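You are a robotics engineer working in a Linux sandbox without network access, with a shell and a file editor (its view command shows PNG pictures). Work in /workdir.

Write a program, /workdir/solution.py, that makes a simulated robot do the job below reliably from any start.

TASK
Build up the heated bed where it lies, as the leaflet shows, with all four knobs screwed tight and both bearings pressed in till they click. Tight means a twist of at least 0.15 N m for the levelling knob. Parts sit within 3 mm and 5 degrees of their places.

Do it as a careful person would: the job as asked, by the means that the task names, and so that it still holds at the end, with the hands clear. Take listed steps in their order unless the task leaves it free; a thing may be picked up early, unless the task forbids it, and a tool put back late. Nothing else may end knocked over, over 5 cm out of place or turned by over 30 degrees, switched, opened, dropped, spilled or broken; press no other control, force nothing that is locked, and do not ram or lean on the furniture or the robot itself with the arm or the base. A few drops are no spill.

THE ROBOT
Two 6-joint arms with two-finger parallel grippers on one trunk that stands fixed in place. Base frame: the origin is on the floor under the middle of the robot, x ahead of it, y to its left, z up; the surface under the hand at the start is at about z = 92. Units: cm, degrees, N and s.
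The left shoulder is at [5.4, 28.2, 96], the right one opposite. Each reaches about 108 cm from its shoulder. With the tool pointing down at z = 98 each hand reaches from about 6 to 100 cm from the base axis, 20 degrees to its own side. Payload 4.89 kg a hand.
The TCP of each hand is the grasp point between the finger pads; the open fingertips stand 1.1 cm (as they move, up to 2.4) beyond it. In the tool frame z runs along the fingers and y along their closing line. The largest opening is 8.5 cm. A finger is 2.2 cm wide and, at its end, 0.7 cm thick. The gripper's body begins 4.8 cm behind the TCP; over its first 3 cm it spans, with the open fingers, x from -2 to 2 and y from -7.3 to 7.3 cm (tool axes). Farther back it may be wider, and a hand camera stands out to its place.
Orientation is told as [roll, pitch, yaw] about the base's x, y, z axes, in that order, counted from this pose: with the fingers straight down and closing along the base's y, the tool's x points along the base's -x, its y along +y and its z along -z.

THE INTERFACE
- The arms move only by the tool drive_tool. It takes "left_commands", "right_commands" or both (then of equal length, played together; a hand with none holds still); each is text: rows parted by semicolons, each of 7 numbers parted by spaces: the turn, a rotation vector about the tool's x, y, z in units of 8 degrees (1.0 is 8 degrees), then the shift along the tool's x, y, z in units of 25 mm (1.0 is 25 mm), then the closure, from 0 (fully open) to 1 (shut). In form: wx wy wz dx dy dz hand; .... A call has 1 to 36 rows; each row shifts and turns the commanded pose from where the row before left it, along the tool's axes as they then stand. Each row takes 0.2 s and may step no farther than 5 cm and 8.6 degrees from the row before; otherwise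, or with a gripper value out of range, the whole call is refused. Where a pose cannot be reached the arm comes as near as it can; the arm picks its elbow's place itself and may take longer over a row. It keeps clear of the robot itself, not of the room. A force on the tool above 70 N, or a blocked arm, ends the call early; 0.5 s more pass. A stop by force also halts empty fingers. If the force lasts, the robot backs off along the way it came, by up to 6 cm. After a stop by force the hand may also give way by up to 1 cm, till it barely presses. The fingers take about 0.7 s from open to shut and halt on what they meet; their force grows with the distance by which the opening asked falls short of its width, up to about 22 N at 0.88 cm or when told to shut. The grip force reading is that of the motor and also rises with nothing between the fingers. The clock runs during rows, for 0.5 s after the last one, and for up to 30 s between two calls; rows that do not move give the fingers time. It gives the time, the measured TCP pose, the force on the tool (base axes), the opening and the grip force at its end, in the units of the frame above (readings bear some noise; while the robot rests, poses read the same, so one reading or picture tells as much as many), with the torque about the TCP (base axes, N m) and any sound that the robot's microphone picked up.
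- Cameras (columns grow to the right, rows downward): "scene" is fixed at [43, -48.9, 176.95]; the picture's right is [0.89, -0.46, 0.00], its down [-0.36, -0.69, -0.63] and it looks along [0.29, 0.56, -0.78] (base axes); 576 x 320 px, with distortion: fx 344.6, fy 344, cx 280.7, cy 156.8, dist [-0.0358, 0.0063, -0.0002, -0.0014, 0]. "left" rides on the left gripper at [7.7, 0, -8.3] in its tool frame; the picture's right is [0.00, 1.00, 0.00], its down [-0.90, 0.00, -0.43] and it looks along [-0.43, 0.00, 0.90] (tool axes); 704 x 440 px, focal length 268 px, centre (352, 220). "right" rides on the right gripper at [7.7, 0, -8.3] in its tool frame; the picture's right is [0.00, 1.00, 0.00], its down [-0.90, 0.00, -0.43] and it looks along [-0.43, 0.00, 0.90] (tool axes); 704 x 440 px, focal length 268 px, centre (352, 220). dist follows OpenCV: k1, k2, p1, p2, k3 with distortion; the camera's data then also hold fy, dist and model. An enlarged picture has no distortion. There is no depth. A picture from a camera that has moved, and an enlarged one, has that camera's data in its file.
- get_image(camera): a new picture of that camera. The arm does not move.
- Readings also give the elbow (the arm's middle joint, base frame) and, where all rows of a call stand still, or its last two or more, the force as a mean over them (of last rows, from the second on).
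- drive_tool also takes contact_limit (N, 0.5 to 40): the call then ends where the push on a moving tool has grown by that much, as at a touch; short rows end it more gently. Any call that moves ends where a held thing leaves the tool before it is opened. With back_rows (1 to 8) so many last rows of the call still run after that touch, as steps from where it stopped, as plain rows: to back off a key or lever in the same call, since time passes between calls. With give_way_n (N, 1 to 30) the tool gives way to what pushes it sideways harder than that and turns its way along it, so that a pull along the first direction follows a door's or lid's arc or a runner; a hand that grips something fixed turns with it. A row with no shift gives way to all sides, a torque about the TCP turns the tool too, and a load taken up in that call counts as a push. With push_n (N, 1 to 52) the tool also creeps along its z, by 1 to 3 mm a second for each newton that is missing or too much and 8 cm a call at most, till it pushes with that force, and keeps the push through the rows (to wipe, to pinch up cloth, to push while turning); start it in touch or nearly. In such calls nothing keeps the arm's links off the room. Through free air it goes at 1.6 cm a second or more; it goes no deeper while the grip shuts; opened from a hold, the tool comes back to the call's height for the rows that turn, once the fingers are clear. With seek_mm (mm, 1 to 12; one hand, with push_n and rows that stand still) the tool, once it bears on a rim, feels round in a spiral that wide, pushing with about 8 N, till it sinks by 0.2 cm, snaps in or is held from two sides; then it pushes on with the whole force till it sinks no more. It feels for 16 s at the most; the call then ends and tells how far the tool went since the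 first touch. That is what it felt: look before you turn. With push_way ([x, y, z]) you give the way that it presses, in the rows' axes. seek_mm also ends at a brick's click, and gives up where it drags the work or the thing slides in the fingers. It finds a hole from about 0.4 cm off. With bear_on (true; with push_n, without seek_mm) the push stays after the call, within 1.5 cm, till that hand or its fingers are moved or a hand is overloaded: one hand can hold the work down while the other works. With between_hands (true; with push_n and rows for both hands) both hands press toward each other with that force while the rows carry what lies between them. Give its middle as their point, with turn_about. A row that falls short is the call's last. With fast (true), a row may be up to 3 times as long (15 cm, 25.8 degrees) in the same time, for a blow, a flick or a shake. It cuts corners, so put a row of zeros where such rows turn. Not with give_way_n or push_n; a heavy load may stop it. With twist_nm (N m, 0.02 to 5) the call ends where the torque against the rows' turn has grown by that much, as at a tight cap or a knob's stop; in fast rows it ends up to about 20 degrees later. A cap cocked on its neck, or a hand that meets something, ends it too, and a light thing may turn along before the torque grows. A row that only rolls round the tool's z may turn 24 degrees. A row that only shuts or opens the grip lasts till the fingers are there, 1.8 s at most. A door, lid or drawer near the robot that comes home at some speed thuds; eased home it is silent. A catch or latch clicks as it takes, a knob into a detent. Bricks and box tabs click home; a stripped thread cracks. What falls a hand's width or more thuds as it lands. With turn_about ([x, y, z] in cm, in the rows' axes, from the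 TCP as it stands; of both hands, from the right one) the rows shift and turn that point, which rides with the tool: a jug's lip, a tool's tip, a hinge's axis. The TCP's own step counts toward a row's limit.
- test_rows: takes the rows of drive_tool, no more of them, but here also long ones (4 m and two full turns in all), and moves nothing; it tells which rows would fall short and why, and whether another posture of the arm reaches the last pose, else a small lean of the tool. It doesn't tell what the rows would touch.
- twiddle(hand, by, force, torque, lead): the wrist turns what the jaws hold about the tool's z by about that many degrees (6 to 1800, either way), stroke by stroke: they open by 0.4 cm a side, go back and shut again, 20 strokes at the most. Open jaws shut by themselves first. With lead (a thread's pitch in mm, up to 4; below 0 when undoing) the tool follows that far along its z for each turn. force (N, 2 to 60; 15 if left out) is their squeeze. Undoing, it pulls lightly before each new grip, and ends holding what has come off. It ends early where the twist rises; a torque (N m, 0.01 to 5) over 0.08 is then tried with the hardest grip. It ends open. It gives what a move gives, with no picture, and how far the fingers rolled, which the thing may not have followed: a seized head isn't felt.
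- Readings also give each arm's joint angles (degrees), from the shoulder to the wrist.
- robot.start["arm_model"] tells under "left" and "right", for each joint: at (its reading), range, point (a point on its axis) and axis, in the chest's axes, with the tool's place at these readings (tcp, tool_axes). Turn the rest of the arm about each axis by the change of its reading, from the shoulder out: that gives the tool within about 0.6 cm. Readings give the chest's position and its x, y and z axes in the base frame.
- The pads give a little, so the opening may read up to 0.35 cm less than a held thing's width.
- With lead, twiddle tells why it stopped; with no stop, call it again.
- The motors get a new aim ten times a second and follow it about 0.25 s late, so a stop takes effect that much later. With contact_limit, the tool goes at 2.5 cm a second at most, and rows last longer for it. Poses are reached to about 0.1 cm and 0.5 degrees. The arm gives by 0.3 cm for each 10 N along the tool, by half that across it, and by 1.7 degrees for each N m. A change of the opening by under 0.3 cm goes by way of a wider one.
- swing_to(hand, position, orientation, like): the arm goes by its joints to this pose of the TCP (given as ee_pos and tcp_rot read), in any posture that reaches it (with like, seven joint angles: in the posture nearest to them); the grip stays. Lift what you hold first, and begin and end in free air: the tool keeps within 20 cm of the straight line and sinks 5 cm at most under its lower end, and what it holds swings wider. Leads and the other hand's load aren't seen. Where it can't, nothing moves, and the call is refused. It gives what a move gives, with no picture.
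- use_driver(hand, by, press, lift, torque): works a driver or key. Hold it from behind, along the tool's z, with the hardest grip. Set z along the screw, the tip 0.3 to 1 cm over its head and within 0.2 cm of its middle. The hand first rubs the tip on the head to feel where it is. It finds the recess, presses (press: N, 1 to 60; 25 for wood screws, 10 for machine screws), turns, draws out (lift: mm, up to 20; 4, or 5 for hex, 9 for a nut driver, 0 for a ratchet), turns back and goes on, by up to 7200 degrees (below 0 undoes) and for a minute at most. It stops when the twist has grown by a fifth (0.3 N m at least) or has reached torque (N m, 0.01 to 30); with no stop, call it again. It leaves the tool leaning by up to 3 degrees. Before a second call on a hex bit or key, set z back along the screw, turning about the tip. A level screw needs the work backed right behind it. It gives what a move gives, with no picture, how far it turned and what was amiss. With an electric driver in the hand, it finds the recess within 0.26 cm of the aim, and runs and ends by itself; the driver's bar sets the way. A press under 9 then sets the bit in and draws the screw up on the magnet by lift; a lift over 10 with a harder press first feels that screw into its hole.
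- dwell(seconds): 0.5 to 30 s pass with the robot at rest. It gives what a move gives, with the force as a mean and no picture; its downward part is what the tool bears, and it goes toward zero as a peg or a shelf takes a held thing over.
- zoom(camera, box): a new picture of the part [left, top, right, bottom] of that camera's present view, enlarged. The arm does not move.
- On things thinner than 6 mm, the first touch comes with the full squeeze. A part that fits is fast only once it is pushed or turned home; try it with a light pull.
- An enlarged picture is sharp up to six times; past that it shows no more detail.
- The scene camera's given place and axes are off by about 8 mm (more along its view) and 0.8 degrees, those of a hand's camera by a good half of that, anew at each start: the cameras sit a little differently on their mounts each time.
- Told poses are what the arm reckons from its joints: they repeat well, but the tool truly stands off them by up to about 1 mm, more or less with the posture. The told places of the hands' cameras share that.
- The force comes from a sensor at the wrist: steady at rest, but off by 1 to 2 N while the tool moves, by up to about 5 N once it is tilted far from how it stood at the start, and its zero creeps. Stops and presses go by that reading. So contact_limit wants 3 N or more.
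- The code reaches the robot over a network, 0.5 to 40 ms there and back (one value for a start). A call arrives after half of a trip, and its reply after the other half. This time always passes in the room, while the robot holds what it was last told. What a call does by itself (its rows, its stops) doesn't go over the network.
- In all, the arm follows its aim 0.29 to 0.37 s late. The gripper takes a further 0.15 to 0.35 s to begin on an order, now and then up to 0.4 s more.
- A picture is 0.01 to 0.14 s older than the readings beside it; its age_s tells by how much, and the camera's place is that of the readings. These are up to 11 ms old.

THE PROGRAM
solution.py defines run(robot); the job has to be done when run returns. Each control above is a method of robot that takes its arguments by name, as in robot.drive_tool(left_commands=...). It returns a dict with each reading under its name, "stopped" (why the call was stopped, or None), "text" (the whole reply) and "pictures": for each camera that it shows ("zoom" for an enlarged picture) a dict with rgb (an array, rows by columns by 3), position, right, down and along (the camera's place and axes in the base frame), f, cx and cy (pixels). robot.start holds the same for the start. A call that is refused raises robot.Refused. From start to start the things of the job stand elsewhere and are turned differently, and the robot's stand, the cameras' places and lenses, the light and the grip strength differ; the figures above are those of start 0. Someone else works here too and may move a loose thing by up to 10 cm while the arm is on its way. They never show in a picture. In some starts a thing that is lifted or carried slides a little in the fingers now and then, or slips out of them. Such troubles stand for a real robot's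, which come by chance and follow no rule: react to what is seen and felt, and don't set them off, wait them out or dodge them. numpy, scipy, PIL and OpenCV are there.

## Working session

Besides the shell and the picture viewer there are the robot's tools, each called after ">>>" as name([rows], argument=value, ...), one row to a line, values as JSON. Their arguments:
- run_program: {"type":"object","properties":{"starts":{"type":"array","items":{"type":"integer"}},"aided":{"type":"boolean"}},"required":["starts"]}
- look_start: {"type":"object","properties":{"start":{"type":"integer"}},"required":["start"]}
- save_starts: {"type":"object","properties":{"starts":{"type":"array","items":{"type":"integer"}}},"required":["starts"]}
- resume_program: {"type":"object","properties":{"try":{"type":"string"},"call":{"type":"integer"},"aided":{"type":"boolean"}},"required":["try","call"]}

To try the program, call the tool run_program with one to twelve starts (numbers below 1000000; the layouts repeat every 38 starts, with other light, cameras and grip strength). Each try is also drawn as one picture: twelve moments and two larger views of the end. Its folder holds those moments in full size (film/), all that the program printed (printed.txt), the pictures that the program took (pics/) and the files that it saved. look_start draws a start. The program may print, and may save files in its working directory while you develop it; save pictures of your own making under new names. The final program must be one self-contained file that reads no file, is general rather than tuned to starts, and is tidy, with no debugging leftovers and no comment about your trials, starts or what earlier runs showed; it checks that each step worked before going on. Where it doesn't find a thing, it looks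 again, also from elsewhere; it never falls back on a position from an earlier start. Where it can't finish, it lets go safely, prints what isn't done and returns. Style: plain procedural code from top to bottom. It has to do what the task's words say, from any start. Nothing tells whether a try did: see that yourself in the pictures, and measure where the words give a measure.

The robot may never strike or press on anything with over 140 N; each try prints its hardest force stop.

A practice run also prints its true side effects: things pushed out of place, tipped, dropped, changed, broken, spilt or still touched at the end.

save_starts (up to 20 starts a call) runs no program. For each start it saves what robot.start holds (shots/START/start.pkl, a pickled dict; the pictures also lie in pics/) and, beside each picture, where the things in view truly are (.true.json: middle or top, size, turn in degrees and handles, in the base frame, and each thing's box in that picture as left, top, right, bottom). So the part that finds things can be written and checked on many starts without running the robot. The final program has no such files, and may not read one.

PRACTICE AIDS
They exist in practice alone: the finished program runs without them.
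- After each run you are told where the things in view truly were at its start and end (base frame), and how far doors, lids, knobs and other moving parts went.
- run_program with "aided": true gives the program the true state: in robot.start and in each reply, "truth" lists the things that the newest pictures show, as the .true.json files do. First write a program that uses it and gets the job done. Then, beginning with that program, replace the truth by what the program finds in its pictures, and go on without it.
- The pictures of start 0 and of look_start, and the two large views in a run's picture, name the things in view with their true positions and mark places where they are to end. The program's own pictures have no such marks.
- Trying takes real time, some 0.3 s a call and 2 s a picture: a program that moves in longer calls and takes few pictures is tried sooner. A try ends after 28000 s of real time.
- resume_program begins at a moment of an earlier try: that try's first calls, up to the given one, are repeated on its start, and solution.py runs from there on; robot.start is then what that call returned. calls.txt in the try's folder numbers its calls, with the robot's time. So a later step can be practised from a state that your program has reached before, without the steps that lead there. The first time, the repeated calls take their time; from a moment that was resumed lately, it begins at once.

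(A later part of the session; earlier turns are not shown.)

```bash
cd /workdir; ls; ls dev; wc -l dev/p*.py; cat dev/p1_motion.py dev/p2_shapes.py
```

```text
dev
pics
runs
shots
solution.py
start0
tools_truth.py
ba0.py
base.py
build.py
c0.npy
collect.py
data.py
dbg.py
env.py
held.py
lay.py
mlog.py
mont.py
mounts.pkl
p1_motion.py
p2_shapes.py
p3_vision.py
p4_plan.py
p5_act.py
p6_main.py
rect.py
t_bedview.py
t_cal.py
t_fit.py
t_leaf.py
t_leaf2.py
t_pl.py
t_plan.py
t_spots.py
  194 dev/p1_motion.py
   64 dev/p2_shapes.py
  348 dev/p3_vision.py
  193 dev/p4_plan.py
  508 dev/p5_act.py
  100 dev/p6_main.py
 1407 total
"""Builds up the print bed unit: bracket, spacers, carriage plate, knobs, bearings."""
import functools
import itertools

import cv2
import numpy as np
from scipy.ndimage import gaussian_filter1d, maximum_filter1d
from scipy.spatial.transform import Rotation

HANDS = ("left", "right")
SIDE = {"left": 1, "right": -1}
AHEAD, LEFT, UP = np.eye(3)
ORIGIN = (np.zeros(3), np.eye(3))
TOOL_DOWN = np.diag([-1.0, 1.0, -1.0])
TABLE_Z = 92.0


class Record:
    """A bundle of named values."""

    def __init__(self, **values):
        vars(self).update(values)


class Trouble(Exception):
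    """A step did not work out."""


# What the program knows at present. A pose is a pair (position, rotation matrix).
now = Record()


# ---------------------------------------------------------------- poses

def unit(v):
    return v / np.linalg.norm(v, axis=-1, keepdims=True)


def turn(axis, degrees):
    return cv2.Rodrigues(np.asarray(axis, float) * np.radians(degrees))[0]


def turn_vector(R):
    """The rotation vector of a matrix, in degrees."""
    return Rotation.from_matrix(R).as_rotvec(degrees=True)


def lean_vector(up):
    """The shortest rotation (degrees) that takes the vertical to this direction."""
    axis = np.cross(UP, up)
    size = np.linalg.norm(axis)
    if size < 1e-9:
        return np.array([0.0 if up[2] > 0 else 180.0, 0.0, 0.0])
    return axis / size * np.degrees(np.arctan2(size, up[2]))


def heading(v):
    return np.degrees(np.arctan2(v[1], v[0]))


def wrap(degrees):
    return (degrees + 180) % 360 - 180


def tool_axes(yaw, tilt):
    """Fingers down, then tilted about their closing line so that they point toward yaw."""
    return turn(UP, yaw) @ turn(LEFT, -tilt) @ TOOL_DOWN


def compose(a, b):
    return a[0] + a[1] @ b[0], a[1] @ b[1]


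def inverse(a):
    return -a[1].T @ a[0], a[1].T


def shifted(pose, by):
    return pose[0] + by, pose[1]


def spun(pose, point, degrees):
    """The pose, turned about the vertical through this point."""
    R = turn(UP, degrees)
    return point + R @ (pose[0] - point), R @ pose[1]


def lean(pose):
    return np.linalg.norm(lean_vector(pose[1][:, 2]))


def placed(pose, points):
    return pose[0] + points @ pose[1].T


# ---------------------------------------------------------------- arms

def read_arm(start, hand):
    """The arm's main lengths, from its joint model."""
    model = start["arm_model"][hand]
    point = np.array(model["point"])
    side = np.array(model["axis"][1])
    upper, fore = (np.linalg.norm(np.cross(point[b] - point[a], side)) for a, b in ((1, 3), (3, 4)))
    wrist = point[6] - point[5]
    tool_z = np.array(model["tool_axes"][2])
    return Record(
        base=point[0] + start["chest position"], length=upper + fore,
        offset=(point[5] - point[0]) @ side, wrist=np.linalg.norm(np.cross(wrist, tool_z)),
        tool=(model["tcp"] - point[5]) @ tool_z)


def posture(hand, pose):
    """For a tool pose: cm of reach to spare, the arm's heading, the wrist's roll and its first joint's place."""
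    arm, (p, R) = now.arm[hand], pose
    v = p - arm.tool * R[:, 2] - arm.base
    angle = np.arctan2(v[1], v[0]) - np.arcsin(np.clip(arm.offset / np.hypot(v[0], v[1]), -1, 1))
    side = np.array([-np.sin(angle), np.cos(angle), 0.0])
    out = unit(np.cross(R[:, 2], side))
    return Record(
        spare=arm.length - np.linalg.norm(v - arm.wrist * out - arm.offset * side), heading=np.degrees(angle),
        roll=np.degrees(np.arctan2(-R[:, 1] @ out, -R[:, 0] @ out)), wrist=arm.base + v - arm.wrist * out)


def within_reach(hand, pose, spare=0.5):
    """The pose, drawn level toward the shoulder as far as the arm needs."""
    inward = unit((now.arm[hand].base - pose[0]) * [1, 1, 0])
    for _ in range(12):
        short = spare - posture(hand, pose).spare
        if short < 0.02:
            break
        pose = shifted(pose, inward * short)
    return pose


def tool_pose(hand):
    R = Rotation.from_euler("xyz", now.reading[hand + "_tcp_rot"], degrees=True).as_matrix()
    return np.array(now.reading[hand + "_ee_pos"]), R @ TOOL_DOWN


def opening(hand):
    return now.reading[hand + "_opening"]


def tip_length(width):
    """How far the fingertips stand beyond the TCP at this opening."""
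    return np.sqrt(5.715 ** 2 - (width / 2 - 0.52) ** 2) - 3.25


def path(hand, goal, step=4.5):
    """Poses from the present aim to the goal, by a way that spares the wrist's limit."""
    ends = []
    for p, R in (now.aim[hand], goal):
        lean = lean_vector(-R[:, 2])
        arm_heading = posture(hand, (p, R)).heading
        yaw = heading((turn(lean, -1) @ R @ TOOL_DOWN)[:, 0])
        ends.append(np.r_[p, lean, arm_heading + wrap(yaw - arm_heading)])
    change = ends[1] - ends[0]
    count = max(1, int(np.ceil(max(np.linalg.norm(change[:3]) / step, np.linalg.norm(change[3:]) / 7.5))))
    poses = []
    for k in range(1, count):
        e = ends[0] + change * k / count
        poses.append(within_reach(hand, (e[:3], turn(e[3:6], 1) @ turn(UP, e[6]) @ TOOL_DOWN), 0.2))
    return poses + [goal]


def drive(hand, poses, width=None, most_turn=8.5, **options):
    """Runs the tool through the poses with this opening; returns why it stopped, or None."""
    if width is not None:
        now.closure[hand] = float(np.clip(1 - width / 8.5, 0, 1))
    rows = []
    last = now.aim[hand]
    for pose in poses:
        shift, R = compose(inverse(last), pose)
        spin = turn_vector(R)
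        count = max(1, int(np.ceil(max(np.linalg.norm(shift) / 4.9, np.linalg.norm(spin) / most_turn))))
        for k in range(count):
            row = np.r_[spin / count / 8, turn(spin, -k / count) @ shift / count / 2.5, now.closure[hand]]
            rows.append(" ".join(f"{v:.5f}" for v in row))
        last = pose
    for first in range(0, len(rows), 36):
        reply = now.robot.drive_tool(**{hand + "_commands": "; ".join(rows[first:first + 36])}, **options)
        now.reading = reply
        now.sounds += str(reply.get("heard", ""))
        why = reply["stopped"] or ("out of reach" if "out of reach" in reply["text"] else None)
        if why: note("   stop:", why, reply["text"][:0])  #dbg
        if why or "push_n" in options:
            now.aim[hand] = tool_pose(hand)
            return why
    now.aim[hand] = last
    return None


def hold_still(hand, rows=1, width=None, **options):
    return drive(hand, [now.aim[hand]] * rows, width, **options)


# ---------------------------------------------------------------- the kit (cm)

def box(xs, ys, zs):
    return np.array(list(itertools.product(xs, ys, zs)), float)


def ring(radius, z, count=32):
    angle = np.linspace(0, 2 * np.pi, count, endpoint=False)
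    return np.c_[radius * np.cos(angle), radius * np.sin(angle), np.full(count, z)]


def drum(radius, low, high, bevel=0.0):
    levels = ((radius - bevel, low), (radius, low + bevel), (radius, high - bevel), (radius - bevel, high))
    return np.vstack([ring(*level) for level in levels[1:3] + (levels[::3] if bevel else ())])


def kind(name, count, pieces, colour=None, holes=(), holds=(), plain=(), rough=0.02, floor=0.2):
    """A kind of part. It has convex pieces in its colour and plain ones, holes as (middle, way out,
    radius) and holds as (closing line, or None for any level one; middle; width; depth of the
    fingertips beyond it). The fingertips stay floor cm over its foot; its outline is rough by so much."""
    points = np.vstack(pieces + list(plain))
    return Record(
        name=name, count=count, pieces=pieces, colour=colour, holes=holes, holds=holds, plain=list(plain),
        rough=rough, floor=floor, points=points, middle=(points.min(0) + points.max(0)) / 2)


def spacer(name, count, height, colour):
    return kind(name, count, [drum(0.8, 0, height, 0.08)], colour,
                holes=[(height * UP, UP, 0.3), (0 * UP, -UP, 0.3)],
                holds=[(None, height / 2 * UP, 1.6, height / 2 - 0.4)])


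SIGNS = list(itertools.product((1, -1), (1, -1)))
STUDS = [np.array([5.5 * sx, 5.5 * sy, 0]) for sx, sy in SIGNS]
STUD_HEIGHT = 3.0
BED_THICK, BOARD_THICK, PLATE_THICK = 0.3, 0.9, 0.3
BOARD_HALF = np.array([14.5, 35.0])
SEAT_X = 3.1
TERMINALS = [box((6.75, 7.95), (5.5 + s * 0.85, 5.5 + s * 1.67), (0, 0.55)) for s in (1, -1)]
CLIPS = [box((sx * SEAT_X + d - 0.15, sx * SEAT_X + d + 0.15), (sy * 1.3, sy * 2.1), (0.3, 1.3))
         for sx, sy in SIGNS for d in (-0.94, 0.94)]
END_STOPS = [box((sx * SEAT_X - 0.65, sx * SEAT_X + 0.65), (sy * 2.3, sy * 2.6), (0.3, 0.65)) for sx, sy in SIGNS]
PLATE_ARMS = [np.vstack([drum(1.05, 0, 0.3) + stud, drum(1.1, 0, 0.3) + stud * 0.55]) for stud in STUDS]

# A colour is the middle of its hues, their spread (degrees) and its least saturation.
BED = kind("heated bed", 1, [box((-8, 8), (-8, 8), (0,))], (0, 20, 0.25))
BRACKET = kind("cable bracket", 1,
               [box((-0.8, 3.1), (-0.8, 0.8), (0, 0.4)), box((1.6, 3.1), (-0.8, 0.8), (0, 1.6))],
               holes=[(0.4 * UP, UP, 0.3), (0 * UP, -UP, 0.3)],
               holds=[(LEFT, np.array([2.35, 0, 1.25]), 1.6, 0.5), (AHEAD, np.array([1.15, 0, 0.2]), 3.9, 0.5)])
SHORT_SPACER = spacer("short spacer", 1, 1.4, (137, 30, 0.36))
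LONG_SPACER = spacer("long spacer", 3, 1.8, (49, 14, 0.5))
PLATE = kind("carriage plate", 1, [box((-0.8, 0.8), (-1.6, 1.6), (0.3, 2.1))] + CLIPS + END_STOPS, (26, 12, 0.52),
             holds=[(LEFT, 1.2 * UP, 3.2, 0.6)], plain=[box((-4.4, 4.4), (-3.2, 3.2), (0, 0.3))] + PLATE_ARMS,
             floor=0.55)
KNOB = kind("levelling knob", 4, [drum(1.62, 0.4, 1.4, 0.05), drum(0.6, 0, 0.5)], (213, 22, 0.44),
            holes=[(1.4 * UP, UP, 0.26), (0 * UP, -UP, 0.26)], holds=[(None, 0.9 * UP, 3.3, 0.4)], rough=0.05)
BEARING = kind("linear bearing", 2, [drum(0.75, -2.25, 2.25)[:, [0, 2, 1]] + 0.75 * UP],
               holes=[(0.75 * UP + 2.25 * way, way, 0.62) for way in (LEFT, -LEFT)],
               holds=[(LEFT, 0.8 * UP, 4.5, 0.25)], floor=0.5)
SPACERS = (SHORT_SPACER, LONG_SPACER)
PARTS = (BRACKET, SHORT_SPACER, LONG_SPACER, PLATE, KNOB, BEARING)
```

```bash
cd /workdir; cat dev/p3_vision.py
```

```text
# ---------------------------------------------------------------- pictures

LIKELY, SURE = 0.5, 0.7  # agreements of a fitted outline with the pictures
TINT = 3 * np.eye(3) - 2 / 3  # makes a change of hue count more than one of brightness


def as_picture(shot, hand):
    axes = np.stack([shot["right"], shot["down"], shot["along"]], axis=1)
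    smooth = cv2.GaussianBlur(shot["rgb"].astype(np.float32) / 255, (0, 0), 0.7)
    return Record(hand=hand, told=(np.array(shot["position"]), axes), f=shot["f"],
                           centre=np.array([shot["cx"], shot["cy"]]) - 0.5, rgb=smooth,
                           hsv=cv2.cvtColor(smooth, cv2.COLOR_RGB2HSV), masks={})


def camera(picture):
    return compose(picture.told, now.mount[picture.hand])


def project(picture, points):
    seen = placed(inverse(camera(picture)), points)
    return seen[..., :2] / np.maximum(seen[..., 2:], 0.5) * picture.f + picture.centre


def rays(picture, pixels):
    flat = (pixels - picture.centre) / picture.f
    return unit(np.concatenate([flat, np.ones_like(flat[..., :1])], axis=-1) @ camera(picture)[1].T)


def on_level(picture, pixels, z):
    """Where the pixels' rays meet the level z."""
    origin, way = camera(picture)[0], rays(picture, pixels)
    return origin + way * (z - origin[2]) / np.minimum(way[..., 2:], -0.02)


def pixels_per_cm(picture, point):
    return picture.f / max(placed(inverse(camera(picture)), point)[2], 0.5)


def colour_mask(picture, colour):
    """For each pixel, from 0 to 1, how well it has this colour."""
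    if colour not in picture.masks:
        hue, saturation, value = np.moveaxis(picture.hsv, 2, 0)
        picture.masks[colour] = (np.clip((colour[1] - abs(wrap(hue - colour[0]))) / 6 + 0.5, 0, 1)
                                 * np.clip((saturation - colour[2]) / 0.14 + 0.5, 0, 1)
                                 * np.clip(value * saturation / 0.04 - 1, 0, 1))
    return picture.masks[colour]


def sample(image, pixels):
    grid = pixels.astype(np.float32)
    return cv2.remap(image, grid[..., 0], grid[..., 1], cv2.INTER_LINEAR, borderMode=cv2.BORDER_REPLICATE)


# ---------------------------------------------------------------- fitting shapes to edges

def trace(picture, corners, spacing):
    """Points along a closed convex line in space, with their pixels and outward normals."""
    pixels = project(picture, corners)
    sides = np.roll(pixels, -1, axis=0) - pixels
    lengths = np.linalg.norm(sides, axis=1) + 1e-9
    ends = np.cumsum(lengths)
    count = int(np.clip(ends[-1] / spacing, 8, 600))
    along = (np.arange(count) + 0.5) / count * ends[-1]
    k = np.searchsorted(ends, along)
    points = np.roll(corners, -1, axis=0)[k]
    points += (corners[k] - points) * ((ends[k] - along) / lengths[k])[:, None]
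    normals = sides[k, ::-1] * [1, -1] / lengths[k, None]
    at = project(picture, points)
    return points, at, normals * np.sign(np.sum(normals * (at - pixels.mean(0))))


def outline(picture, part, pose, spacing=6):
    """The part's outline and visible hole rims: points, pixels, normals, and which lie on a rim."""
    height, width = picture.rgb.shape[:2]
    filled = np.zeros((height, width), np.uint8)
    lines = []
    for piece in part.pieces:
        corners = placed(pose, piece)
        pixels = project(picture, corners).astype(np.float32)
        hull = cv2.convexHull(pixels, returnPoints=False)[:, 0]
        cv2.fillConvexPoly(filled, np.round(pixels[hull]).astype(np.int32), 1)
        lines.append(trace(picture, corners[hull], spacing))
    points, at, normals = (np.vstack(column) for column in zip(*lines))
    free = sample(filled, (at + 2.5 * normals)[None])[0] == 0
    lines = [(points[free], at[free], normals[free])]
    for middle, way, radius in part.holes:
        if unit(camera(picture)[0] - placed(pose, middle)) @ pose[1] @ way > 0.3:
            rim = middle + ring(radius, 0) @ turn(lean_vector(way), 1).T
            points, at, normals = trace(picture, placed(pose, rim), spacing * 0.7)
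            lines.append((points, at, -normals))
    points, at, normals = (np.vstack(column) for column in zip(*lines))
    on_rim = np.arange(len(at)) >= free.sum()
    inside = np.all((at > 4) & (at < (width - 5, height - 5)), axis=1)
    return points[inside], at[inside], normals[inside], on_rim[inside]


def edge_gaps(picture, part, pose, reach):
    """Seeks the edge across each outline point. Gives the points, the edges' planes as seen from
    the camera, how far out the edges lie (cm) and how clear they are."""
    points, at, normals, on_rim = outline(picture, part, pose)
    if len(at) == 0:
        return points, points, np.zeros(0), np.zeros(0)
    scale = pixels_per_cm(picture, placed(pose, part.middle))
    span = max(reach * scale, 2.5)
    steps = np.arange(-int(span) - 5, int(span) + 6.0)
    across = at[:, None] + steps[:, None] * normals[:, None]
    slope = gaussian_filter1d(np.sqrt(sample(picture.rgb, across)), 1.0, axis=1, order=1)
    slope = 1.5 * (slope - gaussian_filter1d(slope, 2.5, axis=1))
    strength = np.linalg.norm(slope @ TINT, axis=2)
    if part.colour:
        fall = -gaussian_filter1d(sample(colour_mask(picture, part.colour), across), 2.0, axis=1, order=1)
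        strength *= np.clip(fall / 0.1, 0, 1)
    strength[on_rim] = np.maximum(-slope[on_rim].sum(axis=2), 0) * 0.6
    best = np.argmax(np.sqrt(strength) * (1 - 0.5 * (steps / span) ** 2) * (abs(steps) <= span), axis=1)
    best = np.clip(best, 1, len(steps) - 2)
    before, peak, after = (strength[np.arange(len(at)), best + k] for k in (-1, 0, 1))
    offset = steps[best] + np.clip(0.5 * (before - after) / np.minimum(before - 2 * peak + after, -1e-6), -1, 1)
    edge = at + offset[:, None] * normals
    planes = unit(np.cross(rays(picture, edge), rays(picture, edge + normals[:, ::-1] * [1, -1])))
    planes *= np.sign(np.sum(planes * rays(picture, edge + normals), axis=1))[:, None]
    gaps = np.sum(planes * (camera(picture)[0] - points), axis=1)
    return points, planes, gaps, np.clip(peak / 0.015 - 0.4, 0, 1)


def trust(part, gaps, clear, reach):
    """Weights for edge gaps: strays count little, and one picture as much as some 20 clean points."""
    spread = max(part.rough, reach / 3)
    return clear / (1 + (gaps / spread) ** 2) * 20 / max(len(gaps), 40) / spread ** 2


def agreement(pictures, part, pose):
    """The share of the part's outline that lies on a clear edge."""
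    shares = []
    for picture in pictures:
        _, _, gaps, clear = edge_gaps(picture, part, pose, 0.2)
        shares.append(np.sum(clear * np.exp(-(gaps / (0.03 + part.rough)) ** 2 / 2)) / max(len(gaps), 15))
    return float(np.mean(shares))


def fit(pictures, part, pose, give=(1, 1, 1, 30, 30, 30), axes=np.eye(3), reaches=(0.5, 0.3, 0.2, 0.12, 0.1, 0.1)):
    """Draws the pose onto the edges; give tells how far it may shift (cm) and turn (degrees) on the axes."""
    stiffness = 1 / np.r_[give[:3], np.radians(give[3:])] ** 2
    moved = np.zeros(6)
    for reach in reaches:
        middle = placed(pose, part.middle)
        normal, right = np.diag(stiffness), -stiffness * moved
        for picture in pictures:
            points, planes, gaps, clear = edge_gaps(picture, part, pose, reach)
            rows = np.c_[planes @ axes, np.cross(points - middle, planes) @ axes]
            weighted = rows.T * trust(part, gaps, clear, reach)
            normal, right = normal + weighted @ rows, right + weighted @ gaps
        step = np.linalg.solve(normal, right)
        moved += step
        R = turn(axes @ step[3:], np.degrees(1)) @ pose[1]
        pose = middle + axes @ step[:3] - R @ part.middle, R
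    return pose


def nudged(pose, axes):
    """The pose and its neighbours along these axes, as first guesses that get past highlights and shadows."""
    return [pose] + [shifted(pose, step * axis) for axis in axes for step in (-0.5, -0.25, 0.25, 0.5)]


def best_fit(pictures, part, guesses, **options):
    """Fits from each guess; the best pose and its agreement."""
    poses = [fit(pictures, part, guess, **options) for guess in guesses]
    scores = [agreement(pictures, part, pose) for pose in poses]
    return poses[int(np.argmax(scores))], max(scores)


def fit_mount(pictures, bed, height_give):
    """Finds how one hand's camera really sits, and the bed, from several views of the bed."""
    hand = pictures[0].hand
    stiffness = 1 / np.r_[[0.7] * 3, [0.015] * 3, 5, 5, height_give, 0.001, 0.001, 0.2] ** 2
    moved = np.zeros(12)
    for reach in (1.2, 0.8, 0.5, 0.3, 0.2, 0.12, 0.1, 0.1):
        normal, right = np.diag(stiffness), -stiffness * moved
        for picture in pictures:
            origin, axes = camera(picture)
            points, planes, gaps, clear = edge_gaps(picture, BED, bed, reach)
            rows = np.c_[-planes @ axes, np.cross(planes, points - origin) @ axes,
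                         planes, np.cross(points - bed[0], planes)]
            weighted = rows.T * trust(BED, gaps, clear, reach) * 5
            normal, right = normal + weighted @ rows, right + weighted @ gaps
        step = np.linalg.solve(normal, right)
        moved += step
        now.mount[hand] = compose(now.mount[hand], (step[:3], turn(step[3:6], np.degrees(1))))
        bed = bed[0] + step[6:9], turn(UP, np.degrees(step[11])) @ bed[1]
    return bed


# ---------------------------------------------------------------- telling how a part lies

def attitudes(part):
    """The ways in which the part may lie, roughly."""
    def tipped(axis, leans, step, span=360):
        return [turn(UP, yaw) @ turn(axis, by) for by in leans for yaw in range(0, span, step)]

    if part is BRACKET:
        return tipped(AHEAD, (0, 90, -90), 15) + tipped(LEFT, (22, -22, 90, 152), 15)
    if part in (PLATE, BEARING):
        return tipped(UP, (0,), 10, 180)
    if part is KNOB:
        return tipped(AHEAD, (0, 180), 360) + tipped(AHEAD, (30, 90), 45)
    return [np.eye(3)] + tipped(AHEAD, (90,), 30, 180)


def plainest(part, pose):
    """The same pose, with the part's symmetry used up so that it is as near upright as can be."""
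    R = pose[1]
    if part is BEARING:
        across = unit(np.cross(R[:, 1], UP))
        R = np.stack([across, R[:, 1], np.cross(across, R[:, 1])], axis=1)
    elif part is KNOB or part in SPACERS:
        up = R[:, 2] if part is KNOB or R[2, 2] >= 0 else -R[:, 2]
        R = turn(UP, heading(up)) @ turn(LEFT, np.linalg.norm(lean_vector(up)))
    return placed(pose, part.middle) - R @ part.middle, R


def edge_maps(picture, part, shrink, margin):
    """For twelve outward directions, small pictures of where such an edge lies near."""
    image = colour_mask(picture, part.colour) if part.colour else np.sqrt(picture.rgb) @ TINT.astype(np.float32)
    small = cv2.resize(image, None, fx=1 / shrink, fy=1 / shrink, interpolation=cv2.INTER_AREA)
    gx, gy = (np.atleast_3d(cv2.Sobel(small, cv2.CV_32F, *order)) / 8 for order in ((1, 0), (0, 1)))
    size = np.sqrt(np.sum(gx ** 2 + gy ** 2, axis=2)) + 1e-6
    maps = []
    for angle in np.radians(np.arange(12) * 30):
        slope = gx * np.cos(angle) + gy * np.sin(angle)
        along = np.maximum(-slope[..., 0], 0) if part.colour else np.linalg.norm(slope, axis=2)
        strength = (along / size) ** 8 * size / (size + (0.1 if part.colour else 0.04))
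        near = cv2.GaussianBlur(cv2.dilate(strength.astype(np.float32), np.ones((2, 2))), (0, 0), 1.0)
        maps.append(np.pad(near, margin))
    return np.lib.stride_tricks.sliding_window_view(np.array(maps), (2 * margin + 1,) * 2, axis=(1, 2))


def crossing(lines, near):
    """The point nearest to the lines (origin, direction), held loosely at a rough place."""
    normal, right = 0.02 * np.eye(3), 0.02 * near
    for origin, way in lines:
        across = np.eye(3) - np.outer(way, way)
        normal, right = normal + across, right + across @ origin
    return np.linalg.solve(normal, right)


def find_pose(pictures, part, near):
    """How the part lies within 2 or 3 cm of this point: the pose and its agreement with the pictures."""
    margin = 16 if part.colour else 24
    shrinks = [max(pixels_per_cm(picture, near) / 8, 1) for picture in pictures]
    maps = [edge_maps(picture, part, shrink, margin) for picture, shrink in zip(pictures, shrinks)]
    guesses = []
    for R in attitudes(part):
        score, lines = 0, []
        for picture, shrink, windows in zip(pictures, shrinks, maps):
            _, at, normals, _ = outline(picture, part, (near - R @ part.middle, R), 2 * shrink)
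            u, v = np.minimum(at / shrink, np.array(windows.shape[2:0:-1]) - 1).astype(int).T
            total = windows[np.round(heading(normals.T) / 30).astype(int) % 12, v, u].sum(axis=0) / max(len(u), 15)
            shift = np.array(np.unravel_index(total.argmax(), total.shape))[::-1] - margin
            score += total.max()
            lines.append((camera(picture)[0], rays(picture, project(picture, near) + shift * shrink)))
        guesses.append((score, (crossing(lines, near) - R @ part.middle, R)))
    guesses.sort(key=lambda guess: -guess[0])
    best = best_fit(pictures, part, [pose for _, pose in guesses[:8]], reaches=(0.35, 0.3, 0.2, 0.2, 0.12, 0.1, 0.1))
    pose, score = best_fit(pictures, part, nudged(best[0], np.eye(3)), reaches=(0.15, 0.15, 0.12, 0.1, 0.1))
    return plainest(part, pose), score


# ---------------------------------------------------------------- spotting things in a wide picture

def from_above(picture, z):
    """The table as this picture shows it, seen from above at 5 pixels a cm, and each pixel's place."""
    x, y = np.meshgrid(np.arange(35, 115, 0.2), np.arange(-80, 80, 0.2))
    places = np.dstack([x, y, np.full_like(x, z)])
    pixels = project(picture, places)
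    shown = np.all((pixels >= 0) & (pixels < picture.rgb.shape[1::-1]), axis=2)
    shown &= np.linalg.norm(places - camera(picture)[0], axis=2) < 68
    return pixels, places, shown


def disc(cm):
    return cv2.getStructuringElement(cv2.MORPH_ELLIPSE, (int(5 * cm) | 1,) * 2)


def find_bed(picture):
    """The rough pose of a red square of the bed's size, or None."""
    pixels, places, shown = from_above(picture, TABLE_Z + BOARD_THICK + BED_THICK)
    hue, saturation, value = np.moveaxis(picture.hsv, 2, 0)
    redness = sample(colour_mask(picture, BED.colour) * saturation * value, pixels) * shown
    red = (redness > 0.5 * np.sort(redness, axis=None)[-2000]).astype(np.uint8)
    for contour in cv2.findContours(cv2.morphologyEx(red, cv2.MORPH_CLOSE, disc(2)), cv2.RETR_EXTERNAL,
                                    cv2.CHAIN_APPROX_SIMPLE)[0]:
        (u, v), size, angle = cv2.minAreaRect(contour)
        if 5 * 14 < min(size) and max(size) < 5 * 18.5 and cv2.contourArea(contour) > 0.6 * size[0] * size[1]:
            return places[int(v), int(u)], turn(UP, (angle + 45) % 90 - 45)
    return None


def on_leaflet(y, up):
    """Places on the leaflet, which leans back from just behind the board; up counts from the bed."""
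    return placed(now.bed, np.stack(np.broadcast_arrays(15.2 + 0.57 * up, y, up), axis=-1))


def leaflet_edge(picture):
    """How far the leaflet's paper reaches to the side of this picture's hand."""
    y, up = np.meshgrid(np.arange(0, 30, 0.25) * SIDE[picture.hand], np.arange(2, 9, 0.25))
    white = np.percentile(sample(picture.rgb, project(picture, on_leaflet(y, up))).min(axis=2), 75, axis=0)
    return y[0][white > 0.7 * white.max()][-1]


def accounted_for(picture):
    """The pixels that show the leaflet or a thing that is known for sure."""
    mask = np.zeros(picture.rgb.shape[:2], np.uint8)
    solids = [placed(thing.pose, piece) for thing in now.things if thing.score > SURE
              for piece in thing.part.pieces + thing.part.plain]
    solids.append(on_leaflet(np.array([[now.leaflet["left"]], [now.leaflet["right"]]]), np.array([-0.5, 26])))
    for corners in solids:
        pixels = project(picture, corners.reshape(-1, 3)).astype(np.int32)
        cv2.fillConvexPoly(mask, cv2.convexHull(pixels), 1)
    return cv2.dilate(mask, np.ones((5, 5)))


def peaks(weight, places, least, apart):
    """The places of the highest weights, highest first and this far apart."""
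    found = []
    while weight.max() > least and len(found) < 8:
        found.append(places[np.unravel_index(weight.argmax(), weight.shape)])
        weight = weight * (np.linalg.norm(places - found[-1], axis=2) > apart)
    return found


def spots(picture, part):
    """Places that may hold this part: by its colour or, for the pale ones, by a small, sharp, bright patch."""
    pixels, places, shown = from_above(picture, now.bed[0][2] + 0.3)
    shown &= sample(accounted_for(picture), pixels) == 0
    if part.colour:
        weight = cv2.GaussianBlur(sample(colour_mask(picture, part.colour), pixels) * shown, (0, 0), 3)
        return peaks(weight, places, 0.42, 8 if part is PLATE else 2.2 * np.ptp(part.points[:, 0]) ** 0.5)
    bright = np.sqrt(sample(picture.rgb, pixels)[..., 0])
    pale = shown & (sample(picture.hsv, pixels)[..., 1] < 0.35) & (bright > 0.8 * np.percentile(bright[shown], 85))
    patch = np.clip(cv2.morphologyEx(bright, cv2.MORPH_TOPHAT, disc(4)) - 0.03, 0, 0.12) * pale
    gx, gy = (cv2.Sobel(bright, cv2.CV_32F, *order) / 8 * shown for order in ((1, 0), (0, 1)))
    xx, yy, xy = (cv2.GaussianBlur(g, (0, 0), 6) for g in (gx * gx, gy * gy, gx * gy))
    weight = np.maximum(xx * yy - xy * xy, 0) ** 0.25 * np.clip(cv2.GaussianBlur(patch, (0, 0), 3) / 0.02, 0, 1)
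    strip = cv2.morphologyEx(cv2.morphologyEx(weight, cv2.MORPH_CLOSE, disc(2)), cv2.MORPH_OPEN, np.ones((45, 1)))
    weight -= 0.7 * np.minimum(strip, weight)
    weight[np.all(abs(placed(inverse(now.bed), places)[..., :2]) < 9, axis=2)] *= 0.3
    return peaks(cv2.GaussianBlur(weight, (0, 0), 2), places, 0.003, 3.5)
```

```bash
cd /workdir; cat dev/p4_plan.py
```

```text
# ---------------------------------------------------------------- room for the gripper

MAP_CORNER, MAP_SIZE = np.array([10.0, -100.0]), np.array([600, 1000])


def cells(points):
    return np.clip(np.round((points[..., :2] - MAP_CORNER) * 5).astype(np.int32), 0, MAP_SIZE - 1)


def height_map(without=None, widen=0.2):
    """How high things stand over the table, at 5 cells a cm, each widened by so much."""
    low = -BED_THICK - BOARD_THICK
    fixed = [box(*(np.outer(BOARD_HALF, (-1, 1))), (low, -BED_THICK)), box((-8.8, 8.8), (-8.8, 8.8), (0,))]
    fixed += TERMINALS + [drum(0.25, 0, STUD_HEIGHT) + stud for stud in STUDS]
    solids = [placed(now.bed, piece) for piece in fixed]
    edges = np.array([[now.leaflet["left"] + 0.7], [now.leaflet["right"] - 0.7]])
    solids += [on_leaflet(edges, np.array([up - 1.5, up + 1.5])).reshape(-1, 3) for up in range(0, 27)]
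    mating = CLIPS if without and without.part is BEARING else []
    solids += [placed(thing.pose, piece) for thing in now.things if thing is not without
               for piece in thing.part.pieces + thing.part.plain if not any(piece is clip for clip in mating)]
    heights = np.full(MAP_SIZE[::-1], now.bed[0][2] + low, np.float32)
    for corners in sorted(solids, key=lambda corners: corners[:, 2].max()):
        cv2.fillConvexPoly(heights, cv2.convexHull(cells(corners)), float(corners[:, 2].max()))
    return cv2.dilate(heights, disc(2 * widen + 0.1))


def over(heights, points):
    """By how much the points clear the map."""
    u, v = cells(points).T
    return np.min(points[:, 2] - heights[v, u])


@functools.lru_cache(maxsize=None)
def gripper(width):
    """Points that fill the fingers, their links, the body and the camera, in the tool's frame."""
    tip, gap = tip_length(width), width / 2
    halves = [((-1.1, 1.1), (gap, gap + 0.75), (tip - 3.4, tip), 0.45),
              ((-0.8, 0.8), (gap + 0.75, gap + 1.6), (tip - 3.4, tip - 0.6), 0.55),
              ((-2, 2), (gap, gap + 3.2), (-4.8, tip - 3.4), 1.1),
              ((-2, 2), (0.5, 7.3), (-7.8, -4.8), 1.5),
              ((-4.5, 4.5), (1, 4.5), (-24, -7.8), 3),
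              ((4.5, 11), (1, 3), (-13, -7), 2)]
    points = np.vstack([box(*(np.linspace(a, b, int(np.ceil((b - a) / step)) + 1) for a, b in spans))
                        for *spans, step in halves])
    return np.vstack([points, points * (1, -1, 1)])


def strain(hand, pose, rise, widths, heights, room=0.15):
    """How awkward it is to stand at this pose and rise from it, with these openings; inf if it can't be."""
    arm = posture(hand, pose)
    spare = min(arm.spare, posture(hand, shifted(pose, rise * UP)).spare)
    if spare < 0.5 or abs(arm.roll) > 166 or over(heights, arm.wrist[None]) < 9:
        return np.inf
    if any(over(heights, placed(pose, gripper(width))) < room for width in widths):
        return np.inf
    return (arm.roll / 100) ** 2 + 0.4 * max(0, 3 - spare)


# ---------------------------------------------------------------- choosing a grip

WIDE_OPEN, JUST_OPEN = 1.4, 0.9  # added to a part's width, to take it and to let it go


def grips(thing, tilts, offsets):
    """Ways to hold the thing, easiest first: (cost, tool pose in the thing's frame, width)."""
    found = []
    R = thing.pose[1]
    for line, middle, width, depth in thing.part.holds:
        lines = [line, -line] if line is not None else [turn(UP, a) @ LEFT for a in range(0, 360, 15)]
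        for closing in (R @ line for line in lines):
            if abs(closing[2]) > (0.05 if line is None else 0.45):
                continue
            across = unit(np.cross(UP, closing))
            straight = np.stack([across, closing, np.cross(across, closing)], axis=1)
            for tilt, offset, less in itertools.product(tilts, offsets, np.arange(0, depth + 0.16, 0.1)):
                axes = R.T @ straight @ turn(LEFT, -tilt)
                at = middle + axes @ (offset, 0, depth - less - tip_length(width))
                cost = (tilt / 15) ** 2 / 2 + abs(tilt) / 20 + 3 * less + 1.5 * abs(offset)
                found.append((cost, (at, axes), width))
    return sorted(found, key=lambda grip: grip[0])


def best_plan(thing, candidates, targets):
    """The easiest way for one hand to take the thing to one of the targets, or None.
    For a grip, targets gives (cost, the thing's pose there, rise over it), easiest first."""
    heights = height_map(without=thing)
    floor = placed(thing.pose, thing.part.points)[:, 2].min() + thing.part.floor
    best = Record(cost=np.inf)
    for cost, grip, width in candidates:
        if cost >= best.cost:
            break
        pick = compose(thing.pose, grip)
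        if placed(pick, gripper(width))[:, 2].min() < floor:
            continue
        for hand in HANDS:
            so_far = cost + strain(hand, pick, 2, (width + WIDE_OPEN, width), heights)
            for more, pose, rise in targets(grip) if so_far < best.cost else ():
                if so_far + more >= best.cost:
                    break
                place = compose(pose, grip)
                total = so_far + more + strain(hand, place, rise, (width + JUST_OPEN, width), heights)
                if thing.part is KNOB and total < best.cost:
                    total += strain(hand, spun(place, pose[0], -FIRST_TURN), 0, (width + JUST_OPEN,), heights) / 4
                if total < best.cost:
                    best = Record(cost=total, hand=hand, grip=grip, width=width, pose=pose)
    return best if best.cost < np.inf else None


def hover_height(part, seat):
    """How far over its seat a part is held for a last look."""
    if part is BEARING:
        return 2.0
    return now.bed[0][2] + STUD_HEIGHT + 1.0 - seat[0][2]


def plan_to_seat(thing, seats):
    step = {BRACKET: 360, PLATE: 180, BEARING: 180}.get(thing.part, 15)
    targets = [(0, spun(seat, seat[0], yaw), hover_height(thing.part, seat))
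               for seat in seats for yaw in range(0, 360, step)]
    return best_plan(thing, grips(thing, (0, 10, 15, 20, 25, 30, -10, -20), (0,)), lambda grip: targets)


def free_spot(thing):
    """A level place in front of the board, with room around it, that both arms reach with ease."""
    radius = np.ptp(thing.part.points[:, 0]) * 0.7 + 3
    highest = height_map(without=thing, widen=radius)
    table = now.bed[0][2] - BED_THICK - BOARD_THICK
    places = [np.array([now.bed[0][0] - BOARD_HALF[0] - radius - back, y, table])
              for back in (2, 6, 10) for y in range(-24, 25, 3)]
    places = [place for place in places if over(highest, place[None]) > -0.01]
    if not places:
        raise Trouble("no free place on the table")
    return min(places, key=lambda place: abs(place[1]) - place[0] + 0.1 * np.linalg.norm(place - thing.pose[0]))


def set_down_targets(thing, spot, grip):
    """Poses at the spot in which the held thing is upright, or so nearly that it falls upright.
    Failing that, one that lies on its side or head goes on its side, where it is easier to take."""
    part = thing.part
    up = grip[1].T @ UP
    if part in SPACERS and up[2] > 0:
        up = -up
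    upright = np.degrees(np.arctan2(-up[0], -up[2]))
    found = []
    for quarter, spare in itertools.product((0, 1), (0, 10, 20, 30) if part is BRACKET else (0, 10, 18)):
        tilt = upright - np.sign(upright) * (90 * quarter + spare)
        if -62 < tilt < 36 and spare <= abs(upright) and (lean(thing.pose) > 60 or not quarter):
            for yaw in range(0, 360, 30):
                R = tool_axes(yaw, tilt) @ grip[1].T
                at = spot - R @ part.middle
                at[2] = spot[2] - (part.points @ R[2]).min()
                askew = abs(heading(R[:, 0])) / 40 if part is BRACKET else 0
                found.append(((tilt / 15) ** 2 / 4 + spare / 4 + 20 * quarter + askew, (at, R), 3))
    return sorted(found, key=lambda target: target[0])


def plan_to_table(thing):
    spot = free_spot(thing)
    if lean(thing.pose) > 8:
        candidates = grips(thing, range(-60, 36, 5), np.arange(-0.9, 1, 0.3))
    else:
        candidates = grips(thing, range(-30, 36, 5), (0,))
    return best_plan(thing, candidates, functools.partial(set_down_targets, thing, spot))


FIRST_TURN = 50
KNOB_OPEN, KNOB_HOLD = 4.3, 2.9


def knob_grip(foot, yaw, tilt):
    _, middle, width, depth = KNOB.holds[0]
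    axes = tool_axes(yaw, tilt)
    return foot + middle + axes[:, 2] * (depth - tilt / 150 - tip_length(width)), axes


def plan_strokes(knob, seat):
    """The hand, tilt and span of yaw for the longest strokes that turn this knob."""
    heights = height_map(without=knob)
    plans = []
    for hand, tilt in itertools.product(HANDS, (0, 20, 30)):
        ahead = heading(seat[0] - now.arm[hand].base)
        yaws = ahead + np.arange(-180, 181, 6)
        fine = [strain(hand, knob_grip(seat[0], yaw, tilt), 0, (KNOB_OPEN, 3.3), heights, 0.08) < np.inf for yaw in yaws]
        for usable, run in itertools.groupby(range(len(yaws)), fine.__getitem__):
            run = yaws[list(run)]
            if usable:
                spare = posture(hand, knob_grip(seat[0], run.mean(), tilt)).spare
                plans.append((np.ptp(run) - tilt + min(spare, 8), Record(hand=hand, tilt=tilt, first=run[-1], last=run[0])))
    if not plans or max(plan[0] for plan in plans) < 10:
        raise Trouble("no hand can turn the knob")
    return max(plans, key=lambda plan: plan[0])[1]
```

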